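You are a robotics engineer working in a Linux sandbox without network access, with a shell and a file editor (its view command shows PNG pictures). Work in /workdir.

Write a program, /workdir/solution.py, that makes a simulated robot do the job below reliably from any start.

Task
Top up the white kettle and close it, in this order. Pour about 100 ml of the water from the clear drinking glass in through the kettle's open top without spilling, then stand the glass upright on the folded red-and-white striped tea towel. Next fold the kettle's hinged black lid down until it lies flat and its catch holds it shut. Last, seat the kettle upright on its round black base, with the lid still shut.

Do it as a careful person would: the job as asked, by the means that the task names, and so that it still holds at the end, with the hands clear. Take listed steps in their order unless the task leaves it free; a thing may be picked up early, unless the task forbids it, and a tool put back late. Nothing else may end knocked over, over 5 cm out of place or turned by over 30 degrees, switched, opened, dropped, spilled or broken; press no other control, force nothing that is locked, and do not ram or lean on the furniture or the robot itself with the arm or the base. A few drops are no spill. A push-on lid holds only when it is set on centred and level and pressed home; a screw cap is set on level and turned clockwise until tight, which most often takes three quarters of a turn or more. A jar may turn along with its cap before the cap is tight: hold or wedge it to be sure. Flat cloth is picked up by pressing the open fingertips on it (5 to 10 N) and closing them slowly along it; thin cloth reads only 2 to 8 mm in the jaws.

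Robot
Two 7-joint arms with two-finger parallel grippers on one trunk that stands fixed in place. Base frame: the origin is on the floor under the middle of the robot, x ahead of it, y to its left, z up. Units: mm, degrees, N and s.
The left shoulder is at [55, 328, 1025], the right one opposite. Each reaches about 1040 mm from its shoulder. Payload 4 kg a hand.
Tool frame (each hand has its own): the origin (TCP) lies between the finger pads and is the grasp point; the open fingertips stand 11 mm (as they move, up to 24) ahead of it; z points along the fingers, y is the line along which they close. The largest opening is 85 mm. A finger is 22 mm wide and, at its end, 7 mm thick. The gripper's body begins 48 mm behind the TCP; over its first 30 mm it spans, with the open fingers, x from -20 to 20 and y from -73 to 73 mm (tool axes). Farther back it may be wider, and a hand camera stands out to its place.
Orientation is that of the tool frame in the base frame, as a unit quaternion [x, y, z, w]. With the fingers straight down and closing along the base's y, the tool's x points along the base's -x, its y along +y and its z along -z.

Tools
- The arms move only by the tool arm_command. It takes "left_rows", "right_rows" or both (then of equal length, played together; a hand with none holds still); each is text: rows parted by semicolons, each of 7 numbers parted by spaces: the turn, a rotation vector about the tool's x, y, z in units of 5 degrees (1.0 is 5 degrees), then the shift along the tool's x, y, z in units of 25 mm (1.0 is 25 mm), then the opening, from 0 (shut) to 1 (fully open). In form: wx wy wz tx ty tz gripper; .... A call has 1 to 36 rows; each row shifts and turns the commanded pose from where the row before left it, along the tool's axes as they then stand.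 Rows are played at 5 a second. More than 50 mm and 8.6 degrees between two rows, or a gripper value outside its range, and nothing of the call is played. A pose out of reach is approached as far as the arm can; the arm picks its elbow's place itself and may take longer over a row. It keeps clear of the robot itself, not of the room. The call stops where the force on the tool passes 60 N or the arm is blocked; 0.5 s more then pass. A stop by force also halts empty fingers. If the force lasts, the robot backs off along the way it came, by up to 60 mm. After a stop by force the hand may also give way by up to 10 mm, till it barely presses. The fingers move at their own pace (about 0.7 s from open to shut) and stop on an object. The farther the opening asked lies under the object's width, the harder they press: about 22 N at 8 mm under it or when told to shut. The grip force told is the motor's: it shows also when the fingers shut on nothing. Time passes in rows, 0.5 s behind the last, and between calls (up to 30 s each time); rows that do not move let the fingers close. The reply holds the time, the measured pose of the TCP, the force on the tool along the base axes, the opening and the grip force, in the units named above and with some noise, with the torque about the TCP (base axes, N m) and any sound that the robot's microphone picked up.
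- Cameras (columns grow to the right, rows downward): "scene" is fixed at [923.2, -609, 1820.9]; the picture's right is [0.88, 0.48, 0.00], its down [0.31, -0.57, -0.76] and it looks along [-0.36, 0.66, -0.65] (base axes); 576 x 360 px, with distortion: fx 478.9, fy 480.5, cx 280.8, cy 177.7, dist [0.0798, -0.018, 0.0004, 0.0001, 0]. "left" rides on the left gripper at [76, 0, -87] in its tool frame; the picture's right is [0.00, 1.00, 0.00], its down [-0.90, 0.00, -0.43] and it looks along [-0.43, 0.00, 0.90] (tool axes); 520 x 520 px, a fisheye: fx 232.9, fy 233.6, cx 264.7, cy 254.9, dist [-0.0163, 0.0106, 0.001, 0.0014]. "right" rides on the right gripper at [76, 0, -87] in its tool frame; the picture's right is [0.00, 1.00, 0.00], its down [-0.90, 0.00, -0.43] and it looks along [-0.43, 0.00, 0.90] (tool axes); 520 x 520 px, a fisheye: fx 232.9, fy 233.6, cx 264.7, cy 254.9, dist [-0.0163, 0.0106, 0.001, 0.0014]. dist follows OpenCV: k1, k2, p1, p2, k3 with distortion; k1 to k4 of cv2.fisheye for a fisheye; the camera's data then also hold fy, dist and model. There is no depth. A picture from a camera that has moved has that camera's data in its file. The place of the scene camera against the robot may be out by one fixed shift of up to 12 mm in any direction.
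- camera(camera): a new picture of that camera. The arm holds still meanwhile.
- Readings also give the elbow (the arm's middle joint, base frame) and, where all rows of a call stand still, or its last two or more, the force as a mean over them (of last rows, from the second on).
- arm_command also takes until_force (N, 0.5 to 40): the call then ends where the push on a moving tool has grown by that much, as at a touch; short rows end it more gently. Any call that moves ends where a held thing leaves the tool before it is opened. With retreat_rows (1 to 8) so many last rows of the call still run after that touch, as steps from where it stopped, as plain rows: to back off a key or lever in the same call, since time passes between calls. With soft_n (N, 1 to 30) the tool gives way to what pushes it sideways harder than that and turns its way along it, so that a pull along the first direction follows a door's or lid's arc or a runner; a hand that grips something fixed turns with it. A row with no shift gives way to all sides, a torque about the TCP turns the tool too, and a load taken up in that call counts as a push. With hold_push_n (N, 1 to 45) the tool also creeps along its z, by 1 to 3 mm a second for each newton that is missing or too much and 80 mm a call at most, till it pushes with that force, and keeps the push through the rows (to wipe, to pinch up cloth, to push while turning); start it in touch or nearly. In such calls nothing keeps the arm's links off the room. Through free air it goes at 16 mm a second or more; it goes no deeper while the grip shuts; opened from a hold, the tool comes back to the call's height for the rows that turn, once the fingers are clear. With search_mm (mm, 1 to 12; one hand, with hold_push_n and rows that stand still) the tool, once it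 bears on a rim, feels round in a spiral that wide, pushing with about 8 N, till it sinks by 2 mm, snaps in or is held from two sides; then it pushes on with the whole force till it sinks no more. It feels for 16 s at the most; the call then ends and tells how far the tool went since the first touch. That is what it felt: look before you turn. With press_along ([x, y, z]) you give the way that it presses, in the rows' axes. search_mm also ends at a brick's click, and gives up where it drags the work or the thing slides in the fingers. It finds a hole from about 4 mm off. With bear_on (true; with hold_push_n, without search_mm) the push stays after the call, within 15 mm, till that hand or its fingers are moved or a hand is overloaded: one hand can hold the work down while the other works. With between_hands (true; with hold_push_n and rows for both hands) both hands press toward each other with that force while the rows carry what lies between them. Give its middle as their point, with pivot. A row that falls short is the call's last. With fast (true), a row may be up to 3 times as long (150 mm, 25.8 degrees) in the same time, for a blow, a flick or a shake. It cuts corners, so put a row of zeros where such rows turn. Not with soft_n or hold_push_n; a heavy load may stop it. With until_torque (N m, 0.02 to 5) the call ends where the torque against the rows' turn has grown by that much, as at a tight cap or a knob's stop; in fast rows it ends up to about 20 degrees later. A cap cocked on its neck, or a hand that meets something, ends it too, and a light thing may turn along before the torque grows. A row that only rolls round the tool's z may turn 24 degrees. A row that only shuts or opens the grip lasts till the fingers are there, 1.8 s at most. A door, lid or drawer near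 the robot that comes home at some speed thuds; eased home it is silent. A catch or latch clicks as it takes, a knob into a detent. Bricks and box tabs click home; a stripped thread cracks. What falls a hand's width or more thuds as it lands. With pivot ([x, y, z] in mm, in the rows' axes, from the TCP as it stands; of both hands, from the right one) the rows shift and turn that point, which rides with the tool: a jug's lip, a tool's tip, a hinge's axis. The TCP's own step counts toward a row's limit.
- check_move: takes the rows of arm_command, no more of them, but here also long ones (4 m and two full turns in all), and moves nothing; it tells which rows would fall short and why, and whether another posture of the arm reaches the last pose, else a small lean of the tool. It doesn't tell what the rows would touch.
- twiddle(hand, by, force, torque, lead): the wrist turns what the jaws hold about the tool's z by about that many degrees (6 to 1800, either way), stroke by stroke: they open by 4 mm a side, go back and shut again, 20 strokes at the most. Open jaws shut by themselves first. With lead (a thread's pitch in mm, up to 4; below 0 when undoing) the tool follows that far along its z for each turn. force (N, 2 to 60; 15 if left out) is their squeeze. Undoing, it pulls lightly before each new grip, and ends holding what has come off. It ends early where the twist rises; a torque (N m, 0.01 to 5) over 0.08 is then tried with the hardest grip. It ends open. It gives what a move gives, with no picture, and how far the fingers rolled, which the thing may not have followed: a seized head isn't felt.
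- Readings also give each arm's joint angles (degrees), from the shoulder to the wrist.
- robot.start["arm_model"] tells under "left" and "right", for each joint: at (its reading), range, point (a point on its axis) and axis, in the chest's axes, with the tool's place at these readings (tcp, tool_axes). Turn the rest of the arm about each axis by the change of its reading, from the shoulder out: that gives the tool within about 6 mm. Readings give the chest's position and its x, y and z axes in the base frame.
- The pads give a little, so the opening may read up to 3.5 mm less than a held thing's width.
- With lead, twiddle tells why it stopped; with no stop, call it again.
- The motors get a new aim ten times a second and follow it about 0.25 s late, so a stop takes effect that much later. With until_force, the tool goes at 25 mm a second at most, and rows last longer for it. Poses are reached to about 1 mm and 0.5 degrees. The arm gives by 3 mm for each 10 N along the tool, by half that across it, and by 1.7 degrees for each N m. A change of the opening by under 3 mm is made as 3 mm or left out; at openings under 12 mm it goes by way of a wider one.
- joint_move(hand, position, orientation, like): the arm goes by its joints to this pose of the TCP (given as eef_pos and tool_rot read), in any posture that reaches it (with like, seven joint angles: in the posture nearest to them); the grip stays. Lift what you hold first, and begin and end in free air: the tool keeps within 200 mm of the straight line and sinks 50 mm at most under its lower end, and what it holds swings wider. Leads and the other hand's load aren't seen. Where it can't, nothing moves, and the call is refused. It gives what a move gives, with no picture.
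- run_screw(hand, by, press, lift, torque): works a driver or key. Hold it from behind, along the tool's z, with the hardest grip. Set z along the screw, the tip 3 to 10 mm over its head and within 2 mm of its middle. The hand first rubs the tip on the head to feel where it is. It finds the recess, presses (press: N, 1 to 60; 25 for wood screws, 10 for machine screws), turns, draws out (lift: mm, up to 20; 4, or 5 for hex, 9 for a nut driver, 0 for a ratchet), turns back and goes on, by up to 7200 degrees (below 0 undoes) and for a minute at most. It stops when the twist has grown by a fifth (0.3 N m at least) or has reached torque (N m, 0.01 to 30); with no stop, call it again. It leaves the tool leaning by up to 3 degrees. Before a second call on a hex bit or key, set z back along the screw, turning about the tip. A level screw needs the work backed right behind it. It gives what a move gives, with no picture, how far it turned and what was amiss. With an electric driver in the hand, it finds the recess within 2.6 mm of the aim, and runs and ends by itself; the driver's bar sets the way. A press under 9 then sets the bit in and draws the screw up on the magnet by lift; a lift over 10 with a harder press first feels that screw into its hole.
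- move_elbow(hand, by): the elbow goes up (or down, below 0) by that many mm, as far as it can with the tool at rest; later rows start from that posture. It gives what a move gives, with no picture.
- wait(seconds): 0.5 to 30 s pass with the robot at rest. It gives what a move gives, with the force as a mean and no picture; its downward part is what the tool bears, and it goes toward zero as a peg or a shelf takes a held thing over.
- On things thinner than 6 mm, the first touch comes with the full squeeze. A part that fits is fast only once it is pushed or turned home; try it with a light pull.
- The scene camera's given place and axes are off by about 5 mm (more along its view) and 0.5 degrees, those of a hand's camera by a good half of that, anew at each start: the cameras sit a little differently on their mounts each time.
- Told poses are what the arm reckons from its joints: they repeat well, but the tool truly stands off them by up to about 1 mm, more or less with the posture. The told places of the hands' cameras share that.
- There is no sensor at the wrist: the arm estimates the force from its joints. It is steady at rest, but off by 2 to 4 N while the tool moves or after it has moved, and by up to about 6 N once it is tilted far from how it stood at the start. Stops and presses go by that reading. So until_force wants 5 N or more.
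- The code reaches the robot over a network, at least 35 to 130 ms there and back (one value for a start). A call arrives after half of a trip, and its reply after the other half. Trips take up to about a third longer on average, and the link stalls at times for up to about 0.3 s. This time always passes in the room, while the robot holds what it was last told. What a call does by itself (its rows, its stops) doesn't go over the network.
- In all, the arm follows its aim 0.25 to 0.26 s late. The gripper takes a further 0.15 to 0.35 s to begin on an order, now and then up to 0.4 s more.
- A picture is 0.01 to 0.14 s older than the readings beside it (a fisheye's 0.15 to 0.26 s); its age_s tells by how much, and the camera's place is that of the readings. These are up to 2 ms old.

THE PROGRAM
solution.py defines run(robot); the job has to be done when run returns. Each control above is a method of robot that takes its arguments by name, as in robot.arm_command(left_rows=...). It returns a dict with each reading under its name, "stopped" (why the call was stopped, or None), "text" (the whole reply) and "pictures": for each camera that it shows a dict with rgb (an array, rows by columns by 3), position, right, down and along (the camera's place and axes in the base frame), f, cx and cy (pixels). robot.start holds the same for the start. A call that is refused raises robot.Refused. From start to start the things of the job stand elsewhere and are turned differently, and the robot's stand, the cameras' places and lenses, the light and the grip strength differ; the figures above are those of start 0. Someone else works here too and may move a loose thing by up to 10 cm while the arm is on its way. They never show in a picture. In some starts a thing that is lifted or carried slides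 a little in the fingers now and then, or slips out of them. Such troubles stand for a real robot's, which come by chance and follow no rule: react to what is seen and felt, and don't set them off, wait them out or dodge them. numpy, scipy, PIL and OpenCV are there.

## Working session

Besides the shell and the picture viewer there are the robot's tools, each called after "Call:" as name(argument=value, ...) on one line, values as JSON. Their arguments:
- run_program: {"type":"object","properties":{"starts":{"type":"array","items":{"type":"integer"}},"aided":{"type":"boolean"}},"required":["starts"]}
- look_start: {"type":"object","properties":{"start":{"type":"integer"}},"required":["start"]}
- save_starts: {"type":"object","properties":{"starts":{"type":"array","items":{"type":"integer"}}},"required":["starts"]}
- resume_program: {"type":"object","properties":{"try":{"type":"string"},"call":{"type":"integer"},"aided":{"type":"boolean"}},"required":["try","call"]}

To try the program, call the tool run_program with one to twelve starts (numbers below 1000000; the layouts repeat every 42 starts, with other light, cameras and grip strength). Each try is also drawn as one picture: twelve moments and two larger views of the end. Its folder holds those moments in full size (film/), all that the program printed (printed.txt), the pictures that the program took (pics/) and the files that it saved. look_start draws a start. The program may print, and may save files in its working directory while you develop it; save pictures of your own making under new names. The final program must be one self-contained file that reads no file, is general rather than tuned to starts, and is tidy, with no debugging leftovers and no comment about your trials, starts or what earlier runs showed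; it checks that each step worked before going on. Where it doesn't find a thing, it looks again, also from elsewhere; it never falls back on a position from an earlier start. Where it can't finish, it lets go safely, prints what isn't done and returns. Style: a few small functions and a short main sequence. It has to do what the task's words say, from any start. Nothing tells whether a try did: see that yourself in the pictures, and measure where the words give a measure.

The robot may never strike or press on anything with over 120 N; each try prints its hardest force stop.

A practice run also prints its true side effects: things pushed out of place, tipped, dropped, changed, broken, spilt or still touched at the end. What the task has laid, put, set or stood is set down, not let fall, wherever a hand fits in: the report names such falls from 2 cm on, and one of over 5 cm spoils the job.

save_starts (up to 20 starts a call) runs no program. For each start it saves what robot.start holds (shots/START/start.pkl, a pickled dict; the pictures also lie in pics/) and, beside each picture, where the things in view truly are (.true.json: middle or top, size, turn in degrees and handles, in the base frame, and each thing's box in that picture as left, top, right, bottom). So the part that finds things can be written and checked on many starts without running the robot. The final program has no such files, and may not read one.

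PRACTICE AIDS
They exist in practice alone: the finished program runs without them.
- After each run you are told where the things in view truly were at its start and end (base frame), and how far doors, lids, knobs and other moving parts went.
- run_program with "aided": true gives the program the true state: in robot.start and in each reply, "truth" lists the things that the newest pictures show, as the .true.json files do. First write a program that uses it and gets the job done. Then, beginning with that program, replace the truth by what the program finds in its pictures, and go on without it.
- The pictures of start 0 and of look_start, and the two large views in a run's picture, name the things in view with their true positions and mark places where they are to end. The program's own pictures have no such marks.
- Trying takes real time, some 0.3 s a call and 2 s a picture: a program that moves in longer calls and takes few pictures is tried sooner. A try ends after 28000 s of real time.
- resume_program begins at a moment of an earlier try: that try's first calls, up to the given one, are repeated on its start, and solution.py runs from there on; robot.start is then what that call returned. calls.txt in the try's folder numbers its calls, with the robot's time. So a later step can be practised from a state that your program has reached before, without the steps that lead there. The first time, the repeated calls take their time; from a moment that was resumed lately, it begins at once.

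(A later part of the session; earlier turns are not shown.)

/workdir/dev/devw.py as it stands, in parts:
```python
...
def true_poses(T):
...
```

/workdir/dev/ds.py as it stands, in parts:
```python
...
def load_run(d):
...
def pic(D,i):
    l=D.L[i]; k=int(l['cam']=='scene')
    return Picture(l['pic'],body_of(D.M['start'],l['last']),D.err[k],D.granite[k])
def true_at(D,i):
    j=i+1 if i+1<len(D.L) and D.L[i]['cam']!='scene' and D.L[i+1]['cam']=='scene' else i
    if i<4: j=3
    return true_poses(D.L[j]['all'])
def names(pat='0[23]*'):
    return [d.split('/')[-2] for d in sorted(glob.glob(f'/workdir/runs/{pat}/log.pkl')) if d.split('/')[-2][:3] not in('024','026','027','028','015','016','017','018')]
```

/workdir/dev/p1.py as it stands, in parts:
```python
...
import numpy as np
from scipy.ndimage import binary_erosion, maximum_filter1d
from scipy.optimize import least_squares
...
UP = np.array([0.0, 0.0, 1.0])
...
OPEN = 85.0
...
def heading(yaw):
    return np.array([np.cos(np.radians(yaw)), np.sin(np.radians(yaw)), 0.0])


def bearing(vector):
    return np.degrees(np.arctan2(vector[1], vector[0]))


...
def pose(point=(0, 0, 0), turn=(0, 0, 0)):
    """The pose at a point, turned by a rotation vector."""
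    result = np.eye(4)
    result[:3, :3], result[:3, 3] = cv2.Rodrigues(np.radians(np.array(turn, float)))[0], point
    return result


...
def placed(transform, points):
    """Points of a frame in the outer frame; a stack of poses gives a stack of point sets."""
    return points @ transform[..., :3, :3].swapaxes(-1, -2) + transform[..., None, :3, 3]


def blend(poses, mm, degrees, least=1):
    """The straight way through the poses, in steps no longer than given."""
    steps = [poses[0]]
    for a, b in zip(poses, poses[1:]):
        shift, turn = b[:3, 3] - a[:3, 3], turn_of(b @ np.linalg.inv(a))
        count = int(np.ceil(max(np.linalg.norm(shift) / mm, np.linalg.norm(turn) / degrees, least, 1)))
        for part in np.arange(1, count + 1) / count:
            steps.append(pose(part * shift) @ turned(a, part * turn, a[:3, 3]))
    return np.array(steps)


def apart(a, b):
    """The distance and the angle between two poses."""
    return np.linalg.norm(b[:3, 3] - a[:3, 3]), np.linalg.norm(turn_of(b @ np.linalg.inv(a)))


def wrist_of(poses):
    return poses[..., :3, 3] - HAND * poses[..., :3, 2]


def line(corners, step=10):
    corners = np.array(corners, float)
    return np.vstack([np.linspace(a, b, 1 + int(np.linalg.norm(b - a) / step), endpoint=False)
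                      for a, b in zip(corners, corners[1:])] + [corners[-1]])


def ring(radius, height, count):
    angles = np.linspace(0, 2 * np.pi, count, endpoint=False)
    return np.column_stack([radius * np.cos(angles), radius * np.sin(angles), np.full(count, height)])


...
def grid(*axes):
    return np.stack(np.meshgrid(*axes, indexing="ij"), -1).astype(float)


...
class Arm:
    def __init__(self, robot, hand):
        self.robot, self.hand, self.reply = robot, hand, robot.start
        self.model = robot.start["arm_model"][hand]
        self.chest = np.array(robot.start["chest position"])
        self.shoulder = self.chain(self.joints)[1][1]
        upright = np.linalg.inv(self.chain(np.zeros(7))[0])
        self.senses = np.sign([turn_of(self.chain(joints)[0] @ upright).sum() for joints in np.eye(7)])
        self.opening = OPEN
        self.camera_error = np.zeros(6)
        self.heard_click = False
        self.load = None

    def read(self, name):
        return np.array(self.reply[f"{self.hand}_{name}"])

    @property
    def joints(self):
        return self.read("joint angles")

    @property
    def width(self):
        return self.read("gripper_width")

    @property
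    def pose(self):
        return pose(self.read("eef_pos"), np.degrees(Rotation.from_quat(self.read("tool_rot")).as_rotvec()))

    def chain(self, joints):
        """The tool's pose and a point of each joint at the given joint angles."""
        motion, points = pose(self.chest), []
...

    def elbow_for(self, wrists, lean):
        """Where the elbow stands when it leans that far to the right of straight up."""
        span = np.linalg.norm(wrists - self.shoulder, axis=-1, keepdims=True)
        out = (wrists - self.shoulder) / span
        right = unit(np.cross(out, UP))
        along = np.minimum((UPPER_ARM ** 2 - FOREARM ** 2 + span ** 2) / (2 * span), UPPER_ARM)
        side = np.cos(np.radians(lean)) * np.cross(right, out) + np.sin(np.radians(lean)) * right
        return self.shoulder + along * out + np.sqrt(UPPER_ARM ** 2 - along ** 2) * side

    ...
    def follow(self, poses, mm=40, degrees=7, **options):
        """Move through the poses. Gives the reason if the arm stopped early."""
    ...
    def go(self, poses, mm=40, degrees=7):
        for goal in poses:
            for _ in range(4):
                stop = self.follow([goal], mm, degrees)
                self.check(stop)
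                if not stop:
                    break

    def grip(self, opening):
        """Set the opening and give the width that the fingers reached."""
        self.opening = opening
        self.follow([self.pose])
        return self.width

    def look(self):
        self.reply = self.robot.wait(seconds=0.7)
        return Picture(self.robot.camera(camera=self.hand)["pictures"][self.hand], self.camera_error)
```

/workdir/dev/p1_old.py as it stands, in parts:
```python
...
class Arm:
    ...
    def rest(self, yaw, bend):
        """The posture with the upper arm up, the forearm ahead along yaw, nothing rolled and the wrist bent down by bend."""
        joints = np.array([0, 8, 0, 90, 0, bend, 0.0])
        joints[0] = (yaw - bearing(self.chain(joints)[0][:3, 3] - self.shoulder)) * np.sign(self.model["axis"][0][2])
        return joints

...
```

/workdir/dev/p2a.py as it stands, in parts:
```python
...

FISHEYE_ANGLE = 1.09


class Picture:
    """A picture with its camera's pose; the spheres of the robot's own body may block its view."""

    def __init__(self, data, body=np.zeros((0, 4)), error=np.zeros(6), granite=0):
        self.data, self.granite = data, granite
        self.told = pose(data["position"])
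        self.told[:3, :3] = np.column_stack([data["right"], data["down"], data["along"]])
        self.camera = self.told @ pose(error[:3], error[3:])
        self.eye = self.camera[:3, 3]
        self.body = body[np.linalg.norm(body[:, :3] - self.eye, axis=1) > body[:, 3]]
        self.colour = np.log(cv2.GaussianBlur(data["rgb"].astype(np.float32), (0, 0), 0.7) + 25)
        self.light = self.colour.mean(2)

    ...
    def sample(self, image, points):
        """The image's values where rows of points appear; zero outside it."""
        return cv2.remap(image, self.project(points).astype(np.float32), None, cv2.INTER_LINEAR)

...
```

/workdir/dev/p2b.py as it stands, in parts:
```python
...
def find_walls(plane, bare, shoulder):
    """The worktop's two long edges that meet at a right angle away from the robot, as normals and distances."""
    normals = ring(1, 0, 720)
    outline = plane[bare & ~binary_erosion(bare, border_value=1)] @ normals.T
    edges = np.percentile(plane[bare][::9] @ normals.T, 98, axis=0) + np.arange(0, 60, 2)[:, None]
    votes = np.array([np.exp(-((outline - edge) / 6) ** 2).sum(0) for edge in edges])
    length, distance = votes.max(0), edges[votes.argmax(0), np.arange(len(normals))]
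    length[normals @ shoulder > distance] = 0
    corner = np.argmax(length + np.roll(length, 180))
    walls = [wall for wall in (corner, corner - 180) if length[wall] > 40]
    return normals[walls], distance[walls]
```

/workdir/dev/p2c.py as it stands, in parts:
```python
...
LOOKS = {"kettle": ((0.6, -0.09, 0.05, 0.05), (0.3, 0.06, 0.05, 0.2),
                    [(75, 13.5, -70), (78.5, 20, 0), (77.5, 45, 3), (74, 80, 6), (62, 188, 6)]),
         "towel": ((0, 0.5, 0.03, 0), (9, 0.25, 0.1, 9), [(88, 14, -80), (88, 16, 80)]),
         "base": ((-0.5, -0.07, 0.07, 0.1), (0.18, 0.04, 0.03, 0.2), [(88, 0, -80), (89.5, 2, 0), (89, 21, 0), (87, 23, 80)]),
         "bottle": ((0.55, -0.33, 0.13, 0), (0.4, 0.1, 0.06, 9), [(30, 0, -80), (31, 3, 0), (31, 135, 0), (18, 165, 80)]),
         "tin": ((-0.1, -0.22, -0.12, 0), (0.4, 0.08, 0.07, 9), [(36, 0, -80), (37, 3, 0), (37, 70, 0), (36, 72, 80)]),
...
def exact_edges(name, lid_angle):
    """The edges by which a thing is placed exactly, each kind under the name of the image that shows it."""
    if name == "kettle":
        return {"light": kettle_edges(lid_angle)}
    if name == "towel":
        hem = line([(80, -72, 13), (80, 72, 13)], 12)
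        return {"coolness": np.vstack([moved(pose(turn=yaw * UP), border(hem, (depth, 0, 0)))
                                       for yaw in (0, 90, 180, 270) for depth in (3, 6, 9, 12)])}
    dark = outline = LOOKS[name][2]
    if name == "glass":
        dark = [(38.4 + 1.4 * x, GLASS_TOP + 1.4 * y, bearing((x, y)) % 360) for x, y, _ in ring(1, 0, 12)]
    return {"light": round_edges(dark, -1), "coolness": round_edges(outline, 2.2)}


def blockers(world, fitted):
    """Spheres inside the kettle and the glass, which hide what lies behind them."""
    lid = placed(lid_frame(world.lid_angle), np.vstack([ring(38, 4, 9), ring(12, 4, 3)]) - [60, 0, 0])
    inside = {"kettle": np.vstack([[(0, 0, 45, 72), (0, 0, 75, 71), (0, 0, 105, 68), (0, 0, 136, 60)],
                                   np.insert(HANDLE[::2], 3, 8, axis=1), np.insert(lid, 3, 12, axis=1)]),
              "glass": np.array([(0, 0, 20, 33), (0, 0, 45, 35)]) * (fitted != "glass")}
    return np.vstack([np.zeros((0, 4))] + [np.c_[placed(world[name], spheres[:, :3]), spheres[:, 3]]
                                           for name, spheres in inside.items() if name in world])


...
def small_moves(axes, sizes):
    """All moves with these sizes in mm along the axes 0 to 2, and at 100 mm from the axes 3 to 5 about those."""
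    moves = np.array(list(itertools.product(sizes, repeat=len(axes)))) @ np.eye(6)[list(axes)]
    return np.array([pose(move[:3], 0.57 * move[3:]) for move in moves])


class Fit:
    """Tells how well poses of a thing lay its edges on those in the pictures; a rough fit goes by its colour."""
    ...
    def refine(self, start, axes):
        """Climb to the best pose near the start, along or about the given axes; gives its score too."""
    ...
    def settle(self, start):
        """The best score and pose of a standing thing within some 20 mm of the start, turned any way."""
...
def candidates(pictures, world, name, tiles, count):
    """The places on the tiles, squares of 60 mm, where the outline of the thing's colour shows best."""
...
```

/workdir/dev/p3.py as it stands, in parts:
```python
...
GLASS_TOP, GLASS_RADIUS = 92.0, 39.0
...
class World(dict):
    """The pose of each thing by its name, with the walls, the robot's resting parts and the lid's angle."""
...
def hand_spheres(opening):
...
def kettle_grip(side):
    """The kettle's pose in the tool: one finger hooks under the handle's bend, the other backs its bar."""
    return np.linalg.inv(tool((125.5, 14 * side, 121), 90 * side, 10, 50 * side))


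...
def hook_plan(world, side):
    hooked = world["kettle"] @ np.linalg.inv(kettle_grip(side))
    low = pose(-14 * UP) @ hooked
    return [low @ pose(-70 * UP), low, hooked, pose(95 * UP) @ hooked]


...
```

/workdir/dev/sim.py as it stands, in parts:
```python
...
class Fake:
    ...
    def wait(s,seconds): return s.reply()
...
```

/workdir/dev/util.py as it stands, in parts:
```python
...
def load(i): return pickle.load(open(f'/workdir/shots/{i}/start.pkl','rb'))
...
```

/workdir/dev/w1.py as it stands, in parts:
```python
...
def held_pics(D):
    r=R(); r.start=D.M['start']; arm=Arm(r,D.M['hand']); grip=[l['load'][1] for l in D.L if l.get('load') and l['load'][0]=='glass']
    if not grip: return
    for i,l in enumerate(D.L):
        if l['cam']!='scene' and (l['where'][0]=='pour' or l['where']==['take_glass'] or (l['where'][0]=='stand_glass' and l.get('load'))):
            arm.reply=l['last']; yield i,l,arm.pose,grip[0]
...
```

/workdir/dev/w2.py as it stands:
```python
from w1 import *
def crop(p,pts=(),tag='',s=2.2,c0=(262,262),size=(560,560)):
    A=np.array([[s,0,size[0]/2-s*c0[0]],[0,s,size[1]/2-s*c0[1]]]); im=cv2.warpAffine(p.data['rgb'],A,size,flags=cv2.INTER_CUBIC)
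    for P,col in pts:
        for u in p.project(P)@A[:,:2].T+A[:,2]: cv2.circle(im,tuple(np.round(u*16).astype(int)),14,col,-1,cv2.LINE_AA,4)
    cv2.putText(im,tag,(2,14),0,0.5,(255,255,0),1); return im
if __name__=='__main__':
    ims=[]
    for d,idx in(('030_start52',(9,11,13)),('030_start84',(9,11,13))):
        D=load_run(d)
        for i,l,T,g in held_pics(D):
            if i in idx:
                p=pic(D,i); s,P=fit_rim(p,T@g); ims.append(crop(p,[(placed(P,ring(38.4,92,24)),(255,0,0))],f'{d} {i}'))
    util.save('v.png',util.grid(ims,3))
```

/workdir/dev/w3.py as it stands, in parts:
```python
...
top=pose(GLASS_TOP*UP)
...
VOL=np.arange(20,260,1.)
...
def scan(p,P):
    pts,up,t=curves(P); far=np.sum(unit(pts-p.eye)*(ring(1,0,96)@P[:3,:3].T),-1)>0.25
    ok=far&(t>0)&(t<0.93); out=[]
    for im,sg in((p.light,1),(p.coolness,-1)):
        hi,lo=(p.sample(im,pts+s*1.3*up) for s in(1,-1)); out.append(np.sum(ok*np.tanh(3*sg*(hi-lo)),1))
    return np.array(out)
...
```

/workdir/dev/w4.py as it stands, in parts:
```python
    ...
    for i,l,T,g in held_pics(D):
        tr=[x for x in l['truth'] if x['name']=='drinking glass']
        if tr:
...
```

View /workdir/dev/v.png

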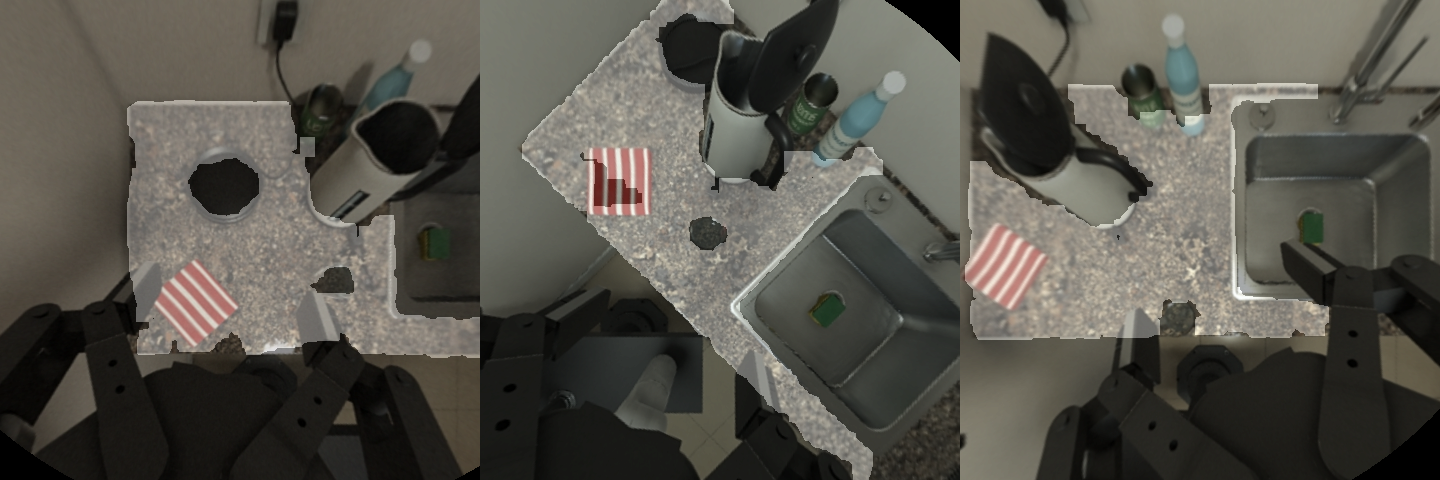

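```bash
cd /workdir/dev; sed -i 's/if length\[wall\] > 40\]/if length[wall] > 20]/' p2b.py
python - <<'E'
s=open('p1.py').read()
s=s.replace("from scipy.ndimage import binary_erosion, maximum_filter1d","from scipy.ndimage import binary_erosion")
s=s.replace('''def blend(poses''','''def carried(transform, spheres):
    """Spheres, as rows of centre and radius, in the outer frame."""
    return np.c_[placed(transform, spheres[:, :3]), spheres[:, 3]]


def blend(poses''')
s=s.replace('''        self.camera_error = np.zeros(6)
''','''        self.cameras = {hand: (), "scene": ()}
        self.other = None
''')
s=s.replace('''    def elbow_for(''','''    @property
    def body(self):
        """Spheres that fill the arm and its hand."""
        limb = line([self.shoulder, self.read("elbow"), wrist_of(self.pose)], 50)
        return np.vstack([np.insert(limb, 3, 60, axis=1), carried(self.pose, hand_spheres(self.width))])

    def elbow_for(''')
s=s.replace('''    def look(self):
        self.reply = self.robot.wait(seconds=0.7)
        return Picture(self.robot.camera(camera=self.hand)["pictures"][self.hand], self.camera_error)
''','''    def look(self):
        """The pictures of the hand's and the scene's camera, once the arm is at rest."""
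        self.reply = self.robot.wait(seconds=0.7)
        body = np.vstack([self.body, self.other.body])
        return [Picture(self.robot.camera(camera=name)["pictures"][name], body, *learnt)
                for name, learnt in self.cameras.items()]
''')
open('p1.py','w').write(s)
s=open('p2c.py').read()
s=s.replace('''    return np.vstack([np.zeros((0, 4))] + [np.c_[placed(world[name], spheres[:, :3]), spheres[:, 3]]
                                           for name, spheres in inside.items() if name in world])''','''    return np.vstack([NO_SPHERES] + [carried(world[name], inside[name]) for name in inside if name in world])''')
s=s.replace('''    dark = outline = LOOKS[name][2]
    if name == "glass":
        dark = [(38.4 + 1.4 * x, GLASS_TOP + 1.4 * y, bearing((x, y)) % 360) for x, y, _ in ring(1, 0, 12)]
''','''    dark = outline = LOOKS[name][2]
    if name == "glass":
        dark = [(38.4 + 1.4 * x, GLASS_TOP + 1.4 * y, bearing((x, y)) % 360) for x, y, _ in ring(1, 0, 12)]
''')
open('p2c.py','w').write(s)
s=open('p2a.py').read()
s=s.replace("FISHEYE_ANGLE = 1.09\n","FISHEYE_ANGLE = 1.09\nNO_SPHERES = np.zeros((0, 4))\n").replace("body=np.zeros((0, 4))","body=NO_SPHERES")
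open('p2a.py','w').write(s)
E
cat > u1.py <<'E'
# re-finding test: every thing in every look, known = truth or displaced
from ds import *
rng=np.random.default_rng(int(sys.argv[1])); out=[]
FREE={'kettle':(0,1,5),'towel':(0,1,5),'glass':(0,1),'base':(0,1)}
for d in names('0[23][09]*')[10:][int(sys.argv[1])::2]:
    D=load_run(d); w=World(D.M['walls'],None)
    for i,l in enumerate(D.L[:-1]):
        if l['cam']=='scene' or not l.get('name') or (l['load'] and l['load'][0]=='kettle'): continue
        W=true_at(D,i); T=D.L[i+1]['all']; w.update(W); w.lid_angle=T['kettle lid']['now']; pics=[pic(D,i),pic(D,i+1)]
        for name in FREE:
            if l['load'] and l['load'][0]==name: continue
            if name=='kettle' and (T['kettle']['tilt'] or T['kettle']['foot_top_z'][0]>912): continue
            true=W[name]; t=time.time(); fit=Fit(pics,w,name)
            s,P=fit.refine(pose(rng.normal(0,2,3)*[1,1,0])@true,FREE[name]); n=fit.count; t1=time.time()-t
            off=pose(rng.uniform(20,100)*heading(rng.uniform(0,360)))@true@pose(turn=rng.normal(0,10)*UP)
            s2,P2=fit.refine(off,FREE[name]); n2=fit.count; t=time.time()
            tiles=off[:3,3]+grid(*[np.arange(-120,121,60)]*2,[0]).reshape(-1,3)
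            C=[(c,*fit.settle(Q)) for c,Q in [(0,off)]+candidates(pics,w,name,tiles,3)]
            out.append(dict(d=d,i=i,name=name,target=l['name']==name,where=l['where'],z=true[2,3],s=s,n=n,e=apart(P,true),s2=s2,n2=n2,e2=apart(P2,true),C=[(c,s,*apart(Q,true)) for c,s,Q in C],t=(t1,time.time()-t),load=bool(l['load'])))
pickle.dump(out,open(f'loc{sys.argv[1]}.pkl','wb'))
E
time (OMP_NUM_THREADS=1 python u1.py 0 & OMP_NUM_THREADS=1 python u1.py 1; wait)
```

```text
real	6m48.615s
user	12m29.072s
sys	0m1.115s
```

```bash
cd /workdir/dev; cat > u2.py <<'E'
import pickle,numpy as np
np.set_printoptions(precision=2,suppress=True,linewidth=200)
o=pickle.load(open('loc0.pkl','rb'))+pickle.load(open('loc1.pkl','rb'))
q=lambda x,p=(0,2,10,50,90,98,100):np.percentile(x,p) if len(x) else None
for name in('kettle','glass','base','towel'):
    for tg in(True,False):
        r=[x for x in o if x['name']==name and x['target']==tg]; print(name,'target' if tg else 'other',len(r),'t',np.mean([x['t'] for x in r],0))
        print('  true s',q([x['s'] for x in r]).round(),'ratio',q([x['s']/max(x['n'],1) for x in r]),'err',q([x['e'][0] for x in r]).round(1))
        w=[x for x in r if x['e2'][0]>(25 if name=='towel' else 8)]; print('  wrong s',q([x['s2'] for x in w]).round(),'ratio',q([x['s2']/max(x['n2'],1) for x in w]))
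        best=[max(x['C'],key=lambda c:c[1]) for x in r]; lim=25 if name=='towel' else 6; bad=[(x,b) for x,b in zip(r,best) if b[2]>lim or (name=='kettle' and b[3]>5)]
        print('  search bad',len(bad),'scores',q([b[1] for x,b in bad]),'over true',sorted([(int(b[1]),int(x['s'])) for x,b in bad if b[1]>x['s']])[-8:])
E
python u2.py
```

```text
kettle target 144 t [0.05 2.23]
  true s [ 188.  234.  278.  387.  587. 1069. 1161.] ratio [0.2  0.28 0.34 0.41 0.49 0.52 0.54] err [0.1 0.3 0.7 1.7 3.5 4.9 5.6]
  wrong s [-82. -77. -46. -12.  68. 121. 229.] ratio [-0.09 -0.08 -0.06 -0.01  0.06  0.1   0.13]
  search bad 4 scores [124.7  125.3  127.73 137.52 198.25 218.14 223.12] over true [(223, 197)]
kettle other 76 t [0.05 2.09]
  true s [196. 229. 260. 362. 505. 794. 887.] ratio [0.32 0.33 0.36 0.49 0.56 0.58 0.59] err [0.4 0.7 1.  2.3 3.9 5.1 5.5]
  wrong s [-62. -60. -49.  -9.  60. 147. 192.] ratio [-0.08 -0.08 -0.07 -0.01  0.07  0.12  0.13]
  search bad 2 scores [194.19 195.38 200.16 224.04 247.93 252.71 253.9 ] over true []
glass target 46 t [0.03 0.32]
  true s [ 47.  50.  58.  90. 151. 172. 183.] ratio [0.09 0.09 0.11 0.18 0.24 0.28 0.28] err [0.1 0.3 0.7 1.3 2.5 4.2 5.4]
  wrong s [-87. -64. -55. -20.  -4.  10.  17.] ratio [-0.17 -0.11 -0.09 -0.04 -0.01  0.02  0.03]
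  search bad 12 scores [-22.6  -18.07  -1.8   12.    21.68  24.92  25.82] over true []
glass other 168 t [0.03 0.21]
  true s [-28.  -6.   8.  34.  78. 100. 122.] ratio [-0.19 -0.05  0.04  0.14  0.31  0.65  0.77] err [ 0.5  0.5  1.1  2.3  5.5 12.3 25.3]
  wrong s [-73. -49. -37. -16.  10.  32.  70.] ratio [-1.04 -0.2  -0.12 -0.06  0.07  0.26  0.61]
  search bad 127 scores [-18.29  -3.83   0.44  11.9   30.42  68.34  84.37] over true [(31, 12), (31, 27), (38, 13), (38, 34), (47, 27), (72, 54), (74, 44), (84, 77)]
base target 28 t [0.02 0.15]
  true s [ 22.  33.  48.  83. 130. 137. 139.] ratio [0.14 0.19 0.24 0.31 0.36 0.38 0.39] err [0.2 0.3 0.6 2.2 3.2 4.5 5. ]
  wrong s [-22. -22. -14. -10.   8.  22.  29.] ratio [-0.13 -0.12 -0.1  -0.04  0.03  0.08  0.08]
  search bad 7 scores [ 7.4   7.53  8.07 11.35 17.52 22.94 24.29] over true []
base other 218 t [0.02 0.14]
  true s [ 11.  29.  49.  93. 132. 148. 153.] ratio [0.08 0.18 0.24 0.33 0.39 0.4  0.42] err [0.1 0.3 0.8 2.4 5.2 8.2 8.5]
  wrong s [-34. -28. -22. -10.   4.  23. 125.] ratio [-0.13 -0.1  -0.08 -0.04  0.02  0.08  0.29]
  search bad 45 scores [  4.94   4.97   9.24  75.47 118.13 135.38 158.34] over true [(101, 94), (104, 99), (116, 116), (119, 111), (129, 125), (132, 131), (132, 131), (158, 151)]
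towel target 15 t [0.02 0.61]
  true s [112. 112. 119. 158. 185. 192. 195.] ratio [0.56 0.56 0.57 0.62 0.66 0.69 0.7 ] err [ 1.7  1.7  2.3  6.8 10.8 11.9 12.3]
  wrong s [ -7.  -6.  -1.  26. 100. 124. 129.] ratio [-0.03 -0.02 -0.    0.1   0.47  0.49  0.5 ]
  search bad 1 scores [126.33 126.33 126.33 126.33 126.33 126.33 126.33] over true []
towel other 231 t [0.02 0.54]
  true s [  6.  28.  72. 150. 270. 309. 329.] ratio [0.05 0.33 0.5  0.65 0.76 0.8  0.81] err [ 0.4  0.9  1.8  6.9 13.  17.2 23.9]
  wrong s [-33. -29. -14.  18.  86. 119. 165.] ratio [-0.64 -0.23 -0.12  0.09  0.31  0.4   0.54]
  search bad 11 scores [ 23.71  24.75  28.95  46.83 106.09 122.34 126.4 ] over true [(31, 26), (37, 6), (46, 29), (61, 24), (104, 89), (104, 100), (106, 102), (126, 115)]
```

```bash
cd /workdir/dev; cat > u3.py <<'E'
exec(open('u2.py').read().split('for name')[0])
for name in('glass','base','kettle'):
  for x in o:
    if x['name']==name and (x['target'] or name=='kettle') and x['z']<915:
        b=max(x['C'],key=lambda c:c[1])
        if b[2]>6 or (name=='kettle' and b[3]>5): print(name,x['d'],x['i'],x['where'][:3],int(x['s']),[tuple(int(v) for v in c) for c in x['C']])
E
python u3.py
```

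```text
base 029_start42 47 ['seat_kettle', 'inspect', 'approach'] 58 [(0, 11, 39, 2), (6, 4, 92, 0), (6, -4, 164, 0), (1, -1, 103, 0)]
base 029_start50 73 ['seat_kettle', 'inspect', 'approach'] 64 [(0, -3, 38, 8), (5, 13, 128, 0), (-1, 5, 157, 0), (-1, 3, 203, 0)]
base 029_start55 45 ['seat_kettle', 'inspect', 'approach'] 68 [(0, -5, 108, 6), (1, 9, 188, 0), (1, 1, 151, 0), (0, 11, 52, 0)]
base 030_start52 43 ['seat_kettle', 'inspect', 'approach'] 69 [(0, 0, 71, 12), (19, 8, 170, 0), (1, -15, 110, 0), (1, 8, 28, 0)]
base 030_start84 79 ['seat_kettle', 'inspect', 'approach'] 59 [(0, 7, 72, 16), (3, -4, 136, 0), (-2, -8, 165, 0), (-3, 0, 83, 0)]
base 029_start66 43 ['seat_kettle', 'inspect', 'approach'] 68 [(0, 1, 98, 17), (9, 24, 40, 0), (8, -2, 70, 0), (5, 9, 128, 0)]
base 030_start64 75 ['seat_kettle', 'inspect', 'approach'] 73 [(0, 1, 82, 4), (-1, 0, 171, 0), (-2, 10, 82, 0), (-3, 0, 186, 0)]
kettle 029_start50 47 ['shut_lid', 'best_side', 'arrange_kettle'] 197 [(0, 93, 52, 145), (36, 223, 4, 133), (18, 119, 46, 153), (5, 27, 79, 119)]
kettle 029_start50 55 ['seat_kettle', 'inspect', 'approach'] 195 [(0, 5, 53, 42), (40, 194, 3, 150), (19, 139, 62, 65), (14, 25, 80, 27)]
kettle 029_start55 25 ['shut_lid', 'approach', 'locate'] 440 [(0, 65, 78, 38), (93, 124, 27, 129), (28, 33, 103, 53), (23, 66, 168, 137)]
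kettle 029_start47 21 ['shut_lid', 'best_side', 'arrange_kettle'] 338 [(0, 33, 44, 20), (84, 140, 18, 94), (28, 9, 83, 40), (24, 23, 76, 34)]
kettle 029_start66 17 ['stand_glass', 'locate'] 469 [(0, 148, 80, 9), (67, 146, 29, 45), (23, 105, 72, 56), (21, 253, 110, 99)]
kettle 030_start92 31 ['shut_lid', 'best_side', 'arrange_kettle'] 298 [(0, 134, 68, 172), (74, 75, 27, 1), (35, 93, 25, 6), (14, 98, 85, 160)]
```

```bash
cd /workdir/dev; cat > w5.py <<'E'
from w3 import *
def fit_rim(p,start,axes=(0,1,2)):
    f=Fit([p],World(None,None),'rim'); start=start@top
    moves=np.array([pose((x,y,z)) for x in range(-6,7,2) for y in(-2,0,2) for z in np.arange(-44,21,1.5)])
    s,P=f.best(start,moves,1.3); s,P=f.refine(P,axes)
    return s,P@np.linalg.inv(top)
for d in names('0[23][0259]*')[int(sys.argv[1])::2]:
    D=load_run(d); row=[]; S=[]; G=None
    for i,l,T,g in held_pics(D):
        G=g if G is None else G
        p=pic(D,i); s,P=fit_rim(p,T@G); G=np.linalg.inv(T)@P; tilt=np.degrees(np.arccos(P[2,2])); tr=[x for x in l['truth'] if x['name']=='drinking glass']
        e=placed(np.linalg.inv(P),np.array([tr[0]['centre']]))[0]-[0,0,46] if tr else np.zeros(3)
        if tilt>50: S.append(None); row.append('||'); continue
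        S1=scan(p,P).sum(0); v=VOL[S1.argmax()]; S.append(S1); row.append('%.0f(%.0f s%.0f%s)'%(v,S1.max(),s,' e%s'%e.round() if np.abs(e).max()>4 else ''))
    if any(x is None for x in S):
        k=[x is None for x in S].index(True); print(d[2:].replace('start',''),VOL[np.sum(S[:k],0).argmax()],VOL[np.sum(S[k+1:k+3],0)[:90].argmax()],*row)
E
(OMP_NUM_THREADS=1 python w5.py 0 > o1.txt & OMP_NUM_THREADS=1 python w5.py 1 > o2.txt; wait); cat o1.txt o2.txt | sort | sed 's/  */ /g'
```

```text
0_0 170.0 63.0 170(37 s83) 171(23 s60) 168(32 s93) || 62(24 s89) 64(13 s78) 67(28 s22 e[ 1. 5. -3.])
0_1 152.0 64.0 141(31 s22 e[ 2. 1. -6.]) 152(23 s98 e[-4. 1. 1.]) 154(34 s106) || 65(38 s106) 63(27 s109) 60(23 s92)
0_119 191.0 66.0 191(31 s88) 188(45 s83) 194(37 s68) || 63(29 s76) 68(19 s78) 64(40 s95)
0_3 149.0 66.0 148(27 s82) 151(31 s97) 147(23 s93) || 66(40 s95) 66(34 s108) 66(46 s61)
0_4 174.0 63.0 175(43 s82) 173(44 s85) 173(34 s104) || 63(25 s104) 63(28 s101) 59(18 s70)
0_5 140.0 70.0 140(28 s45) 140(23 s100) 140(46 s101) || 70(41 s100) 70(33 s103) 69(42 s78)
0_51 183.0 68.0 183(25 s29) 213(16 s92) 186(35 s84) || 67(17 s83) 180(16 s78) 66(21 s105)
0_52 182.0 58.0 183(18 s38 e[ 8. -3. -6.]) 175(13 s30 e[ 17. -8. -15.]) 184(32 s22 e[21. -9. -9.]) || 219(3 s13 e[27. -4. 63.]) 184(3 s3 e[21. -1. 70.]) 250(12 s1 e[12. 3. 51.])
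0_6 145.0 68.0 145(40 s65) 159(12 s72) 143(36 s82) || 67(30 s81) 68(29 s73) 63(36 s46)
0_64 156.0 63.0 154(32 s109) 171(23 s80 e[ 5. -3. -3.]) 151(24 s82) || 62(24 s79) 64(15 s94) 65(19 s53)
0_7 161.0 69.0 162(29 s80) 161(37 s97) 161(25 s95) || 69(41 s91) 70(28 s119) 71(47 s51)
0_76 157.0 70.0 155(17 s87) 120(20 s16 e[-3. 0. -9.]) 158(30 s81) || 71(20 s77) 70(13 s70) 65(29 s85)
0_83 141.0 67.0 146(12 s23) 172(15 s88) 141(55 s110) || 66(37 s100) 67(26 s89) 66(26 s90)
0_84 175.0 67.0 175(40 s86 e[-4. 1. 2.]) 172(31 s103 e[-5. 1. 2.]) 181(25 s96) || 68(16 s97) 143(16 s91) 66(36 s88 e[-5. 1. 2.])
0_9 147.0 61.0 147(29 s75) 259(10 s78) 147(36 s88) || 61(14 s91) 61(17 s90)
0_92 146.0 62.0 146(42 s90) 145(21 s65) 146(19 s72) || 183(8 s72 e[-2. 4. 1.]) 61(24 s110) 58(14 s70)
2_0 170.0 64.0 169(39 s78) 197(18 s70) 172(40 s76) || 65(21 s73) 155(14 s73)
2_15 159.0 68.0 161(37 s60) 159(24 s83) 158(33 s91) || 68(39 s90) 68(25 s105) 67(39 s63)
2_21 150.0 103.0 146(25 s13) 151(12 s31) 77(11 s30 e[-4. 1. 9.]) 150(18 s57) || 70(15 s46) 102(18 s5) 85(13 s25 e[-2. 6. -3.])
2_8 171.0 66.0 171(47 s67) 200(18 s80) 172(23 s88) || 65(17 s80) 178(12 s76)
5_0 169.0 65.0 170(38 s80) 181(30 s79) 172(19 s79) || 68(17 s80) 129(15 s102) 64(35 s77)
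5_10 157.0 63.0 157(29 s86) 158(32 s98 e[ 5. 2. -2.]) 156(29 s110) || 62(26 s105) 63(35 s86) 63(18 s57)
5_11 167.0 65.0 167(41 s87) 181(21 s99) 166(43 s97) || 65(36 s90) 65(14 s95) 68(27 s48 e[ 3. -3. -4.])
5_13 144.0 73.0 143(25 s70) 169(19 s82) 144(50 s103) || 70(26 s103) 75(25 s63) 68(23 s84)
5_31 152.0 64.0 151(42 s78) 152(22 s87 e[ 4. -0. -2.]) 153(43 s91) || 63(42 s89) 65(35 s69) 63(27 s87)
5_35 144.0 73.0 144(32 s82) 145(24 s96) 142(45 s119) || 71(26 s114) 74(31 s77) 68(28 s88)
5_6 145.0 30.0 144(33 s88) 139(19 s85) 153(15 s101) || 160(9 s104) 207(19 s93) 63(32 s105)
5_8 172.0 66.0 172(42 s84) 170(41 s80) 179(12 s64) || 66(18 s65) 66(26 s78) 65(35 s78)
9_42 160.0 74.0 162(35 s83) 175(28 s80) 166(18 s89) || 73(16 s88) 131(14 s85) 63(34 s82)
9_47 182.0 68.0 182(49 s59) 182(49 s80) 182(25 s65 e[ 5. 1. -4.]) || 67(28 s67) 69(23 s95) 68(38 s81)
9_50 192.0 88.0 192(32 s56) 242(12 s53) 233(14 s53) 203(5 s25) || 75(14 s52) 92(20 s54) 68(38 s62)
9_55 184.0 77.0 181(24 s47) 246(11 s70) 229(18 s67) 184(51 s72) || 75(36 s73) 79(16 s65) 71(41 s50)
9_66 164.0 68.0 162(25 s79) 168(40 s100) 167(27 s84) || 66(23 s81) 68(20 s94) 69(37 s82)
9_73 181.0 56.0 181(45 s82) 180(41 s87) 181(45 s86) || 55(19 s40 e[-5. 3. 3.]) 59(13 s36 e[-10. 7. 7.]) 65(6 s8 e[-6. 5. 1.])
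9_77 165.0 71.0 165(39 s83) 165(39 s93) 165(20 s75) || 71(25 s73 e[ 4. 3. -2.]) 71(21 s85) 67(31 s84)
```

```bash
cd /workdir/dev; cat > w5.py <<'E'
from w3 import *
RIM=ring(38.3,92,120); TILT=int(sys.argv[2])
def shifts(*axes): 
    m=np.tile(np.eye(4),(np.prod([len(a) for a in axes]),1,1)); m[:,:3,3]=grid(*axes).reshape(-1,3); return m
def fit_rim(p,start):
    lines=cv2.GaussianBlur(np.tanh(3*cv2.morphologyEx(p.light,cv2.MORPH_BLACKHAT,np.ones((11,11)))),(0,0),1)
    for moves in (shifts(range(-7,8),range(-3,4),range(-44,21)),top@small_moves((0,1,2,3,4) if TILT==2 else (0,1,2,4) if TILT else (0,1,2),np.arange(-2,3)*.5)@np.linalg.inv(top)):
      for k in range(1 if len(moves)>4000 else 3):
        places=start@moves; sc=p.sample(lines,placed(places,RIM)).mean(1); start=places[sc.argmax()]
    return 100*sc.max(),start
tot=[]
for d in names('0[23][0259]*')[int(sys.argv[1])::2]:
    D=load_run(d); row=[]; S=[]; G=None; vs=[]
    for i,l,T,g in held_pics(D):
        p=pic(D,i); s,P=fit_rim(p,T@g); tilt=np.degrees(np.arccos(P[2,2])); tr=[x for x in l['truth'] if x['name']=='drinking glass']
        e=placed(np.linalg.inv(P),np.array([tr[0]['centre']]))[0]-[0,0,46] if tr else np.zeros(3)
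        if tilt>50: S.append(None); row.append('||'); continue
        S1=scan(p,P).sum(0); v=VOL[S1.argmax()]; S.append(S1); row.append('%.0f(%.0f s%.0f%s)'%(v,S1.max(),s,' e%s'%e.round() if np.abs(e).max()>4 else ''))
    if any(x is None for x in S):
        k=[x is None for x in S].index(True); print(d[2:].replace('start',''),VOL[np.sum(S[:k],0).argmax()],VOL[np.sum(S[k+1:k+3],0)[:90].argmax()],*row)
E
(OMP_NUM_THREADS=1 python w5.py 0 1 > o1.txt & OMP_NUM_THREADS=1 python w5.py 1 1 > o2.txt; wait); cat o1.txt o2.txt | sort | sed 's/  */ /g'
```

```text
0_0 169.0 59.0 169(37 s70) 170(23 s62) 168(35 s73) || 59(25 s74) 59(17 s67) 57(46 s58)
0_1 153.0 67.0 153(31 s62) 152(22 s71) 154(32 s68) || 67(39 s68) 67(25 s68) 62(22 s66)
0_119 191.0 69.0 190(33 s71) 191(56 s65) 194(37 s55) || 67(30 s54) 71(19 s65) 66(40 s70)
0_3 148.0 65.0 147(28 s71) 150(29 s74) 147(23 s67) || 64(41 s66) 65(34 s71) 59(43 s64)
0_4 173.0 66.0 174(43 s68) 173(43 s70) 174(32 s67) || 65(24 s62) 66(28 s61) 63(18 s63)
0_5 138.0 67.0 136(38 s64) 140(23 s75) 139(46 s66) || 68(41 s66) 67(32 s67) 68(41 s67)
0_51 183.0 67.0 182(35 s64) 214(16 s70) 184(36 s64) || 67(17 s62) 179(15 s71) 66(21 s68)
0_52 182.0 66.0 183(40 s74) 183(47 s70 e[ 5. 0. -2.]) 180(30 s74) || 66(30 s76) 65(24 s70) 65(23 s63)
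0_6 145.0 65.0 147(40 s63) 158(12 s65) 144(37 s64) || 65(30 s63) 65(29 s72) 72(34 s58)
0_64 153.0 62.0 154(33 s79) 151(18 s64) 156(36 s63) || 63(24 s60) 61(15 s74) 70(34 s66 e[ 4. -1. -1.])
0_7 161.0 67.0 161(29 s73) 160(36 s74) 161(26 s67) || 67(41 s64) 67(27 s81) 61(45 s63)
0_76 156.0 66.0 153(17 s64) 158(18 s69) 157(32 s59) || 66(22 s54) 66(17 s56) 62(30 s68)
0_83 140.0 66.0 139(27 s66) 169(16 s66) 140(55 s67) || 65(37 s66) 66(27 s65) 63(26 s59)
0_84 174.0 63.0 174(40 s70 e[-5. 1. 3.]) 171(33 s73 e[-6. 2. 3.]) 178(35 s69 e[-5. 0. 3.]) || 64(17 s70 e[-5. 0. 3.]) 141(15 s80 e[-4. 1. 2.]) 60(36 s68 e[-6. 1. 2.])
0_9 146.0 60.0 146(29 s63) 145(10 s70) 148(36 s73) || 61(13 s72) 60(17 s73)
0_92 145.0 67.0 143(43 s73) 145(21 s62) 146(19 s67) || 68(18 s64) 65(25 s70) 64(21 s73)
2_0 169.0 63.0 168(38 s71) 196(17 s68) 171(41 s71) || 63(22 s69) 149(11 s71)
2_15 157.0 66.0 158(37 s62) 157(24 s67) 157(35 s64) || 66(39 s63) 66(25 s73) 65(44 s58)
2_21 148.0 82.0 148(46 s59 e[-6. 1. 4.]) 150(17 s53 e[-5. 1. 4.]) 58(12 s53 e[-5. 1. 4.]) 148(18 s63 e[-5. 1. 4.]) || 80(9 s62) 86(20 s51) 67(40 s43 e[-10. 1. 7.])
2_8 169.0 64.0 166(45 s65) 200(18 s66) 170(33 s70) || 63(17 s68) 173(14 s70)
5_0 167.0 62.0 167(37 s69) 181(30 s63) 170(33 s59) || 62(22 s57) 128(14 s77) 65(34 s64)
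5_10 157.0 65.0 156(29 s68) 159(32 s70 e[ 5. 2. -2.]) 157(25 s70) || 65(25 s69) 64(35 s62) 64(17 s60)
5_11 166.0 64.0 168(40 s68) 181(19 s70) 165(44 s66) || 64(36 s63) 63(14 s72) 57(45 s67)
5_13 143.0 71.0 140(27 s62) 169(19 s61 e[ 4. 1. -3.]) 143(51 s64) || 68(26 s64) 72(30 s51) 64(23 s61)
5_31 153.0 64.0 153(42 s58) 153(23 s67 e[ 5. -0. -3.]) 152(42 s58) || 62(42 s57) 64(35 s54) 61(27 s68)
5_35 144.0 68.0 143(31 s72) 147(25 s72) 141(42 s71) || 69(27 s69) 67(38 s64) 65(29 s74)
5_6 142.0 29.0 142(33 s73) 138(19 s68) 145(16 s70) || 162(7 s71) 207(19 s77) 62(33 s76)
5_8 169.0 66.0 167(42 s67) 170(41 s64) 175(11 s64) || 66(16 s63) 65(26 s66) 65(35 s65)
9_42 159.0 59.0 159(36 s67) 174(30 s61) 161(35 s59) || 60(20 s59) 129(13 s75) 56(34 s66)
9_47 179.0 67.0 178(48 s65) 181(49 s65) 191(28 s58) || 66(30 s56) 68(23 s72) 66(38 s71)
9_50 191.0 85.0 191(31 s62) 242(11 s57) 233(14 s55) 189(9 s52) || 74(14 s54) 89(19 s56) 69(39 s56)
9_55 184.0 76.0 178(21 s65) 246(11 s62) 229(18 s61) 184(51 s60) || 75(31 s62) 77(16 s64) 77(42 s63)
9_66 165.0 67.0 164(25 s68) 169(40 s70) 167(28 s62) || 66(23 s60) 67(20 s73) 66(38 s68)
9_73 180.0 66.0 181(45 s65) 180(42 s67) 178(41 s56) || 67(40 s56) 66(37 s55) 62(28 s64)
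9_77 164.0 68.0 164(38 s70) 165(39 s65) 161(22 s55) || 69(29 s54) 67(26 s63) 65(31 s63)
```

```bash
cd /workdir/dev; cat > x4.py <<'E'

def _real(robot):
    M,L=pickle.load(open('/workdir/runs/030_start76/log.pkl','rb')); st=dict(M['start']); st.update(robot.start); robot.start=st
    arm=Arm(robot,M['hand']); world=World(M['walls'],M['idle']); META['hand']=arm.hand; arm.opening=60; load=L[45]['load']; arm.load=load
    side=min((1,-1),key=lambda s:apart(kettle_grip(s),load[1])[1])
    def see():
        arm.reply=robot.wait(seconds=0.7); robot.camera(camera='scene'); world.update(true_poses(TRUTH))
    def show(t):
        see(); k=TRUTH['kettle']; print(t,'off',(world['kettle']-world['base'])[:3,3],'tilt',k['tilt'],'base',world['base'][:2,3],'F',arm.read('ft_force'),end=' | ')
    for d,a in ((5,0),(8,90),(8,180),(11,270),(11,0),(14,90),(18,180),(0,0)):
        for _ in range(2):
            see(); goal=world['base'][:3,3]+d*heading(a)+31*UP; K=world['kettle']; arm.follow([pose(goal-K[:3,3])@arm.pose],3)
        show('%d hover'%d); arm.follow([pose(-15*UP)@arm.pose],2); show('down')
        arm.follow([pose(-5*UP)@arm.pose],3); arm.opening=OPEN; arm.load=None; plan=hook_plan(world,side); arm.go([plan[1],plan[1]],6); show('free'); print()
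        plan=hook_plan(world,side); arm.go(plan[1:2],5); arm.go(plan[2:3],5); arm.grip(60); arm.load=load; arm.follow([pose(16*UP)@plan[2]],4)
E
python - <<'E'
import pickle
M,L=pickle.load(open('/workdir/runs/030_start76/log.pkl','rb')); print(L[45]['n'],L[45]['where'])
E
sed -n '/^def run/,$p' aid.py >/dev/null; cat p1.py p2a.py p2b.py p3.py p2c.py p4.py devw.py aid.py x4.py > ../solution.py; python -m py_compile ../solution.py
```

```text
236 ['seat_kettle', 'locate']
```

Call:
resume_program(try="030_start76", call=235, aided=true)

```text
start 76: the program ran to its end; ended at 527 s after 160 calls; force stops 0; side effects: kettle is still touched; picture: runs/031_start76/film.png
truly, at the start (base frame, mm): drinking glass middle [631.0, 44.0, 956.0], turned 105.0 degrees; kettle middle [832.0, -9.0, 1008.0], turned 123.0 degrees; folded tea towel middle [614.0, 380.0, 918.0], turned 158.0 degrees; kettle lid middle [819.0, 9.0, 1166.0], turned to 81.8 degrees (shut 0.0, open 82.0); kettle base top [952.0, 325.0, 927.0], turned 34.0 degrees
truly, at the end (base frame, mm): drinking glass middle [615.0, 379.0, 973.0], turned -170.0 degrees; kettle middle [947.0, 380.0, 1024.0], turned 115.0 degrees; folded tea towel middle [614.0, 380.0, 918.0], turned 158.0 degrees; kettle lid middle [957.0, 355.0, 1126.0], turned to -0.0 degrees (shut 0.0, open 82.0); kettle base middle [954.0, 353.0, 922.0], turned 135.0 degrees; kettle base cord middle [968.0, 221.0, 977.0]; kettle base plug middle [1088.0, 140.0, 1080.0], turned -90.0 degrees; top kitchen unit drawer middle [725.0, 199.0, 787.0], slid to 0.0 (shut 0.0, open 475.0)
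truly, parts that move: kettle lid turns from 0 (shut) to 82 (open) degrees: 81.8 at the start, -0 to 81.9 on the way, -0 at the end; top kitchen unit drawer slides from 0 (shut) to 475 (open) mm: 0 at the start, 0 to 0 on the way, 0 at the end; second kitchen unit drawer slides from 0 (shut) to 475 (open) mm: 0 at the start, 0 to 0 on the way, 0 at the end; tap spout turns from 0 (shut) to 60 (open) degrees: 0 at the start, 0 to 0 on the way, 0 at the end
5 hover off [ 4.9 -0.  32. ] tilt 0 base [952. 325.] F [  3.8  -0.7 -16. ] | down off [ 3.9  1.  17. ] tilt 0 base [952. 325.] F [  5.1  -0.5 -15.7] | free off [ 4.5 -0.4 16. ] tilt 0 base [952. 325.] F [ 5.7  2.3 -2.1] | 
8 hover off [ 1.2  5.9 36.5] tilt 5 base [953. 325.] F [  4.8   0.9 -17.9] | down off [-0.7  6.8 22. ] tilt 5 base [953. 325.] F [  4.8   0.2 -14.4] | free off [ 0.6  4.4 16.7] tilt 1 base [951. 331.] F [ 6.2 -2.8  1.4] | 
8 hover off [-6.8 -0.6 31.7] tilt 5 base [954. 331.] F [  5.1   1.2 -16.9] | down off [-5.   0.1 24.3] tilt 7 base [954. 331.] F [ 4.3  1.5 -6.8] | free off [-2.6  3.3 16. ] tilt 0 base [951. 341.] F [ 6.7 -4.8 -3.9] | 
11 hover off [ 0.9 -9.5 30.5] tilt 4 base [954. 341.] F [  5.3   0.1 -16.4] | down off [ 2.8 -9.9 22.1] tilt 5 base [954. 341.] F [ 3.6  1.2 -9.7] | free off [ 1.9 -2.4 16. ] tilt 0 base [954. 341.] F [ 6.3 -2.5 -4.5] | 
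11 hover off [ 9.7 -1.3 31.3] tilt 4 base [954. 341.] F [  4.6   1.2 -17.5] | down off [ 9.8 -0.8 21.8] tilt 4 base [954. 341.] F [  4.7   0.4 -10.9] | free off [ 2.5  3.6 16. ] tilt 0 base [954. 341.] F [ 4.  -3.1 -3.8] | 
14 hover off [ 1.4 10.2 32. ] tilt 3 base [956. 343.] F [  7.8  -5.7 -15.5] | down off [-0.6  5.3 24.6] tilt 5 base [956. 343.] F [  2.2  -5.9 -10.2] | free off [-1.5  0.4 16. ] tilt 0 base [953. 353.] F [ -4.6 -13.7   5.1] | 
18 hover off [-8.5 -0.  17.8] tilt 1 base [950. 359.] F [ 5.2 -8.1 -8. ] | down off [-4.5  1.  16. ] tilt 0 base [950. 359.] F [ 4.3 -1.4 -7.9] | free off [-4.  -0.3 16. ] tilt 0 base [950. 359.] F [-0.7 -4.9  1.5] | 
0 hover off [ 0.7 -7.  16.3] tilt 1 base [950. 359.] F [  0.6  -9.5 -14.9] | down off [ 0.5 -6.1 16. ] tilt 0 base [950. 359.] F [ -1.6 -10.2  -2. ] | free off [ 1.5 -5.7 16. ] tilt 0 base [950. 358.] F [ 1.8 -8.7  3.5] | 
 END [ 1.5 -5.7] z -1.0 tilt 0
```

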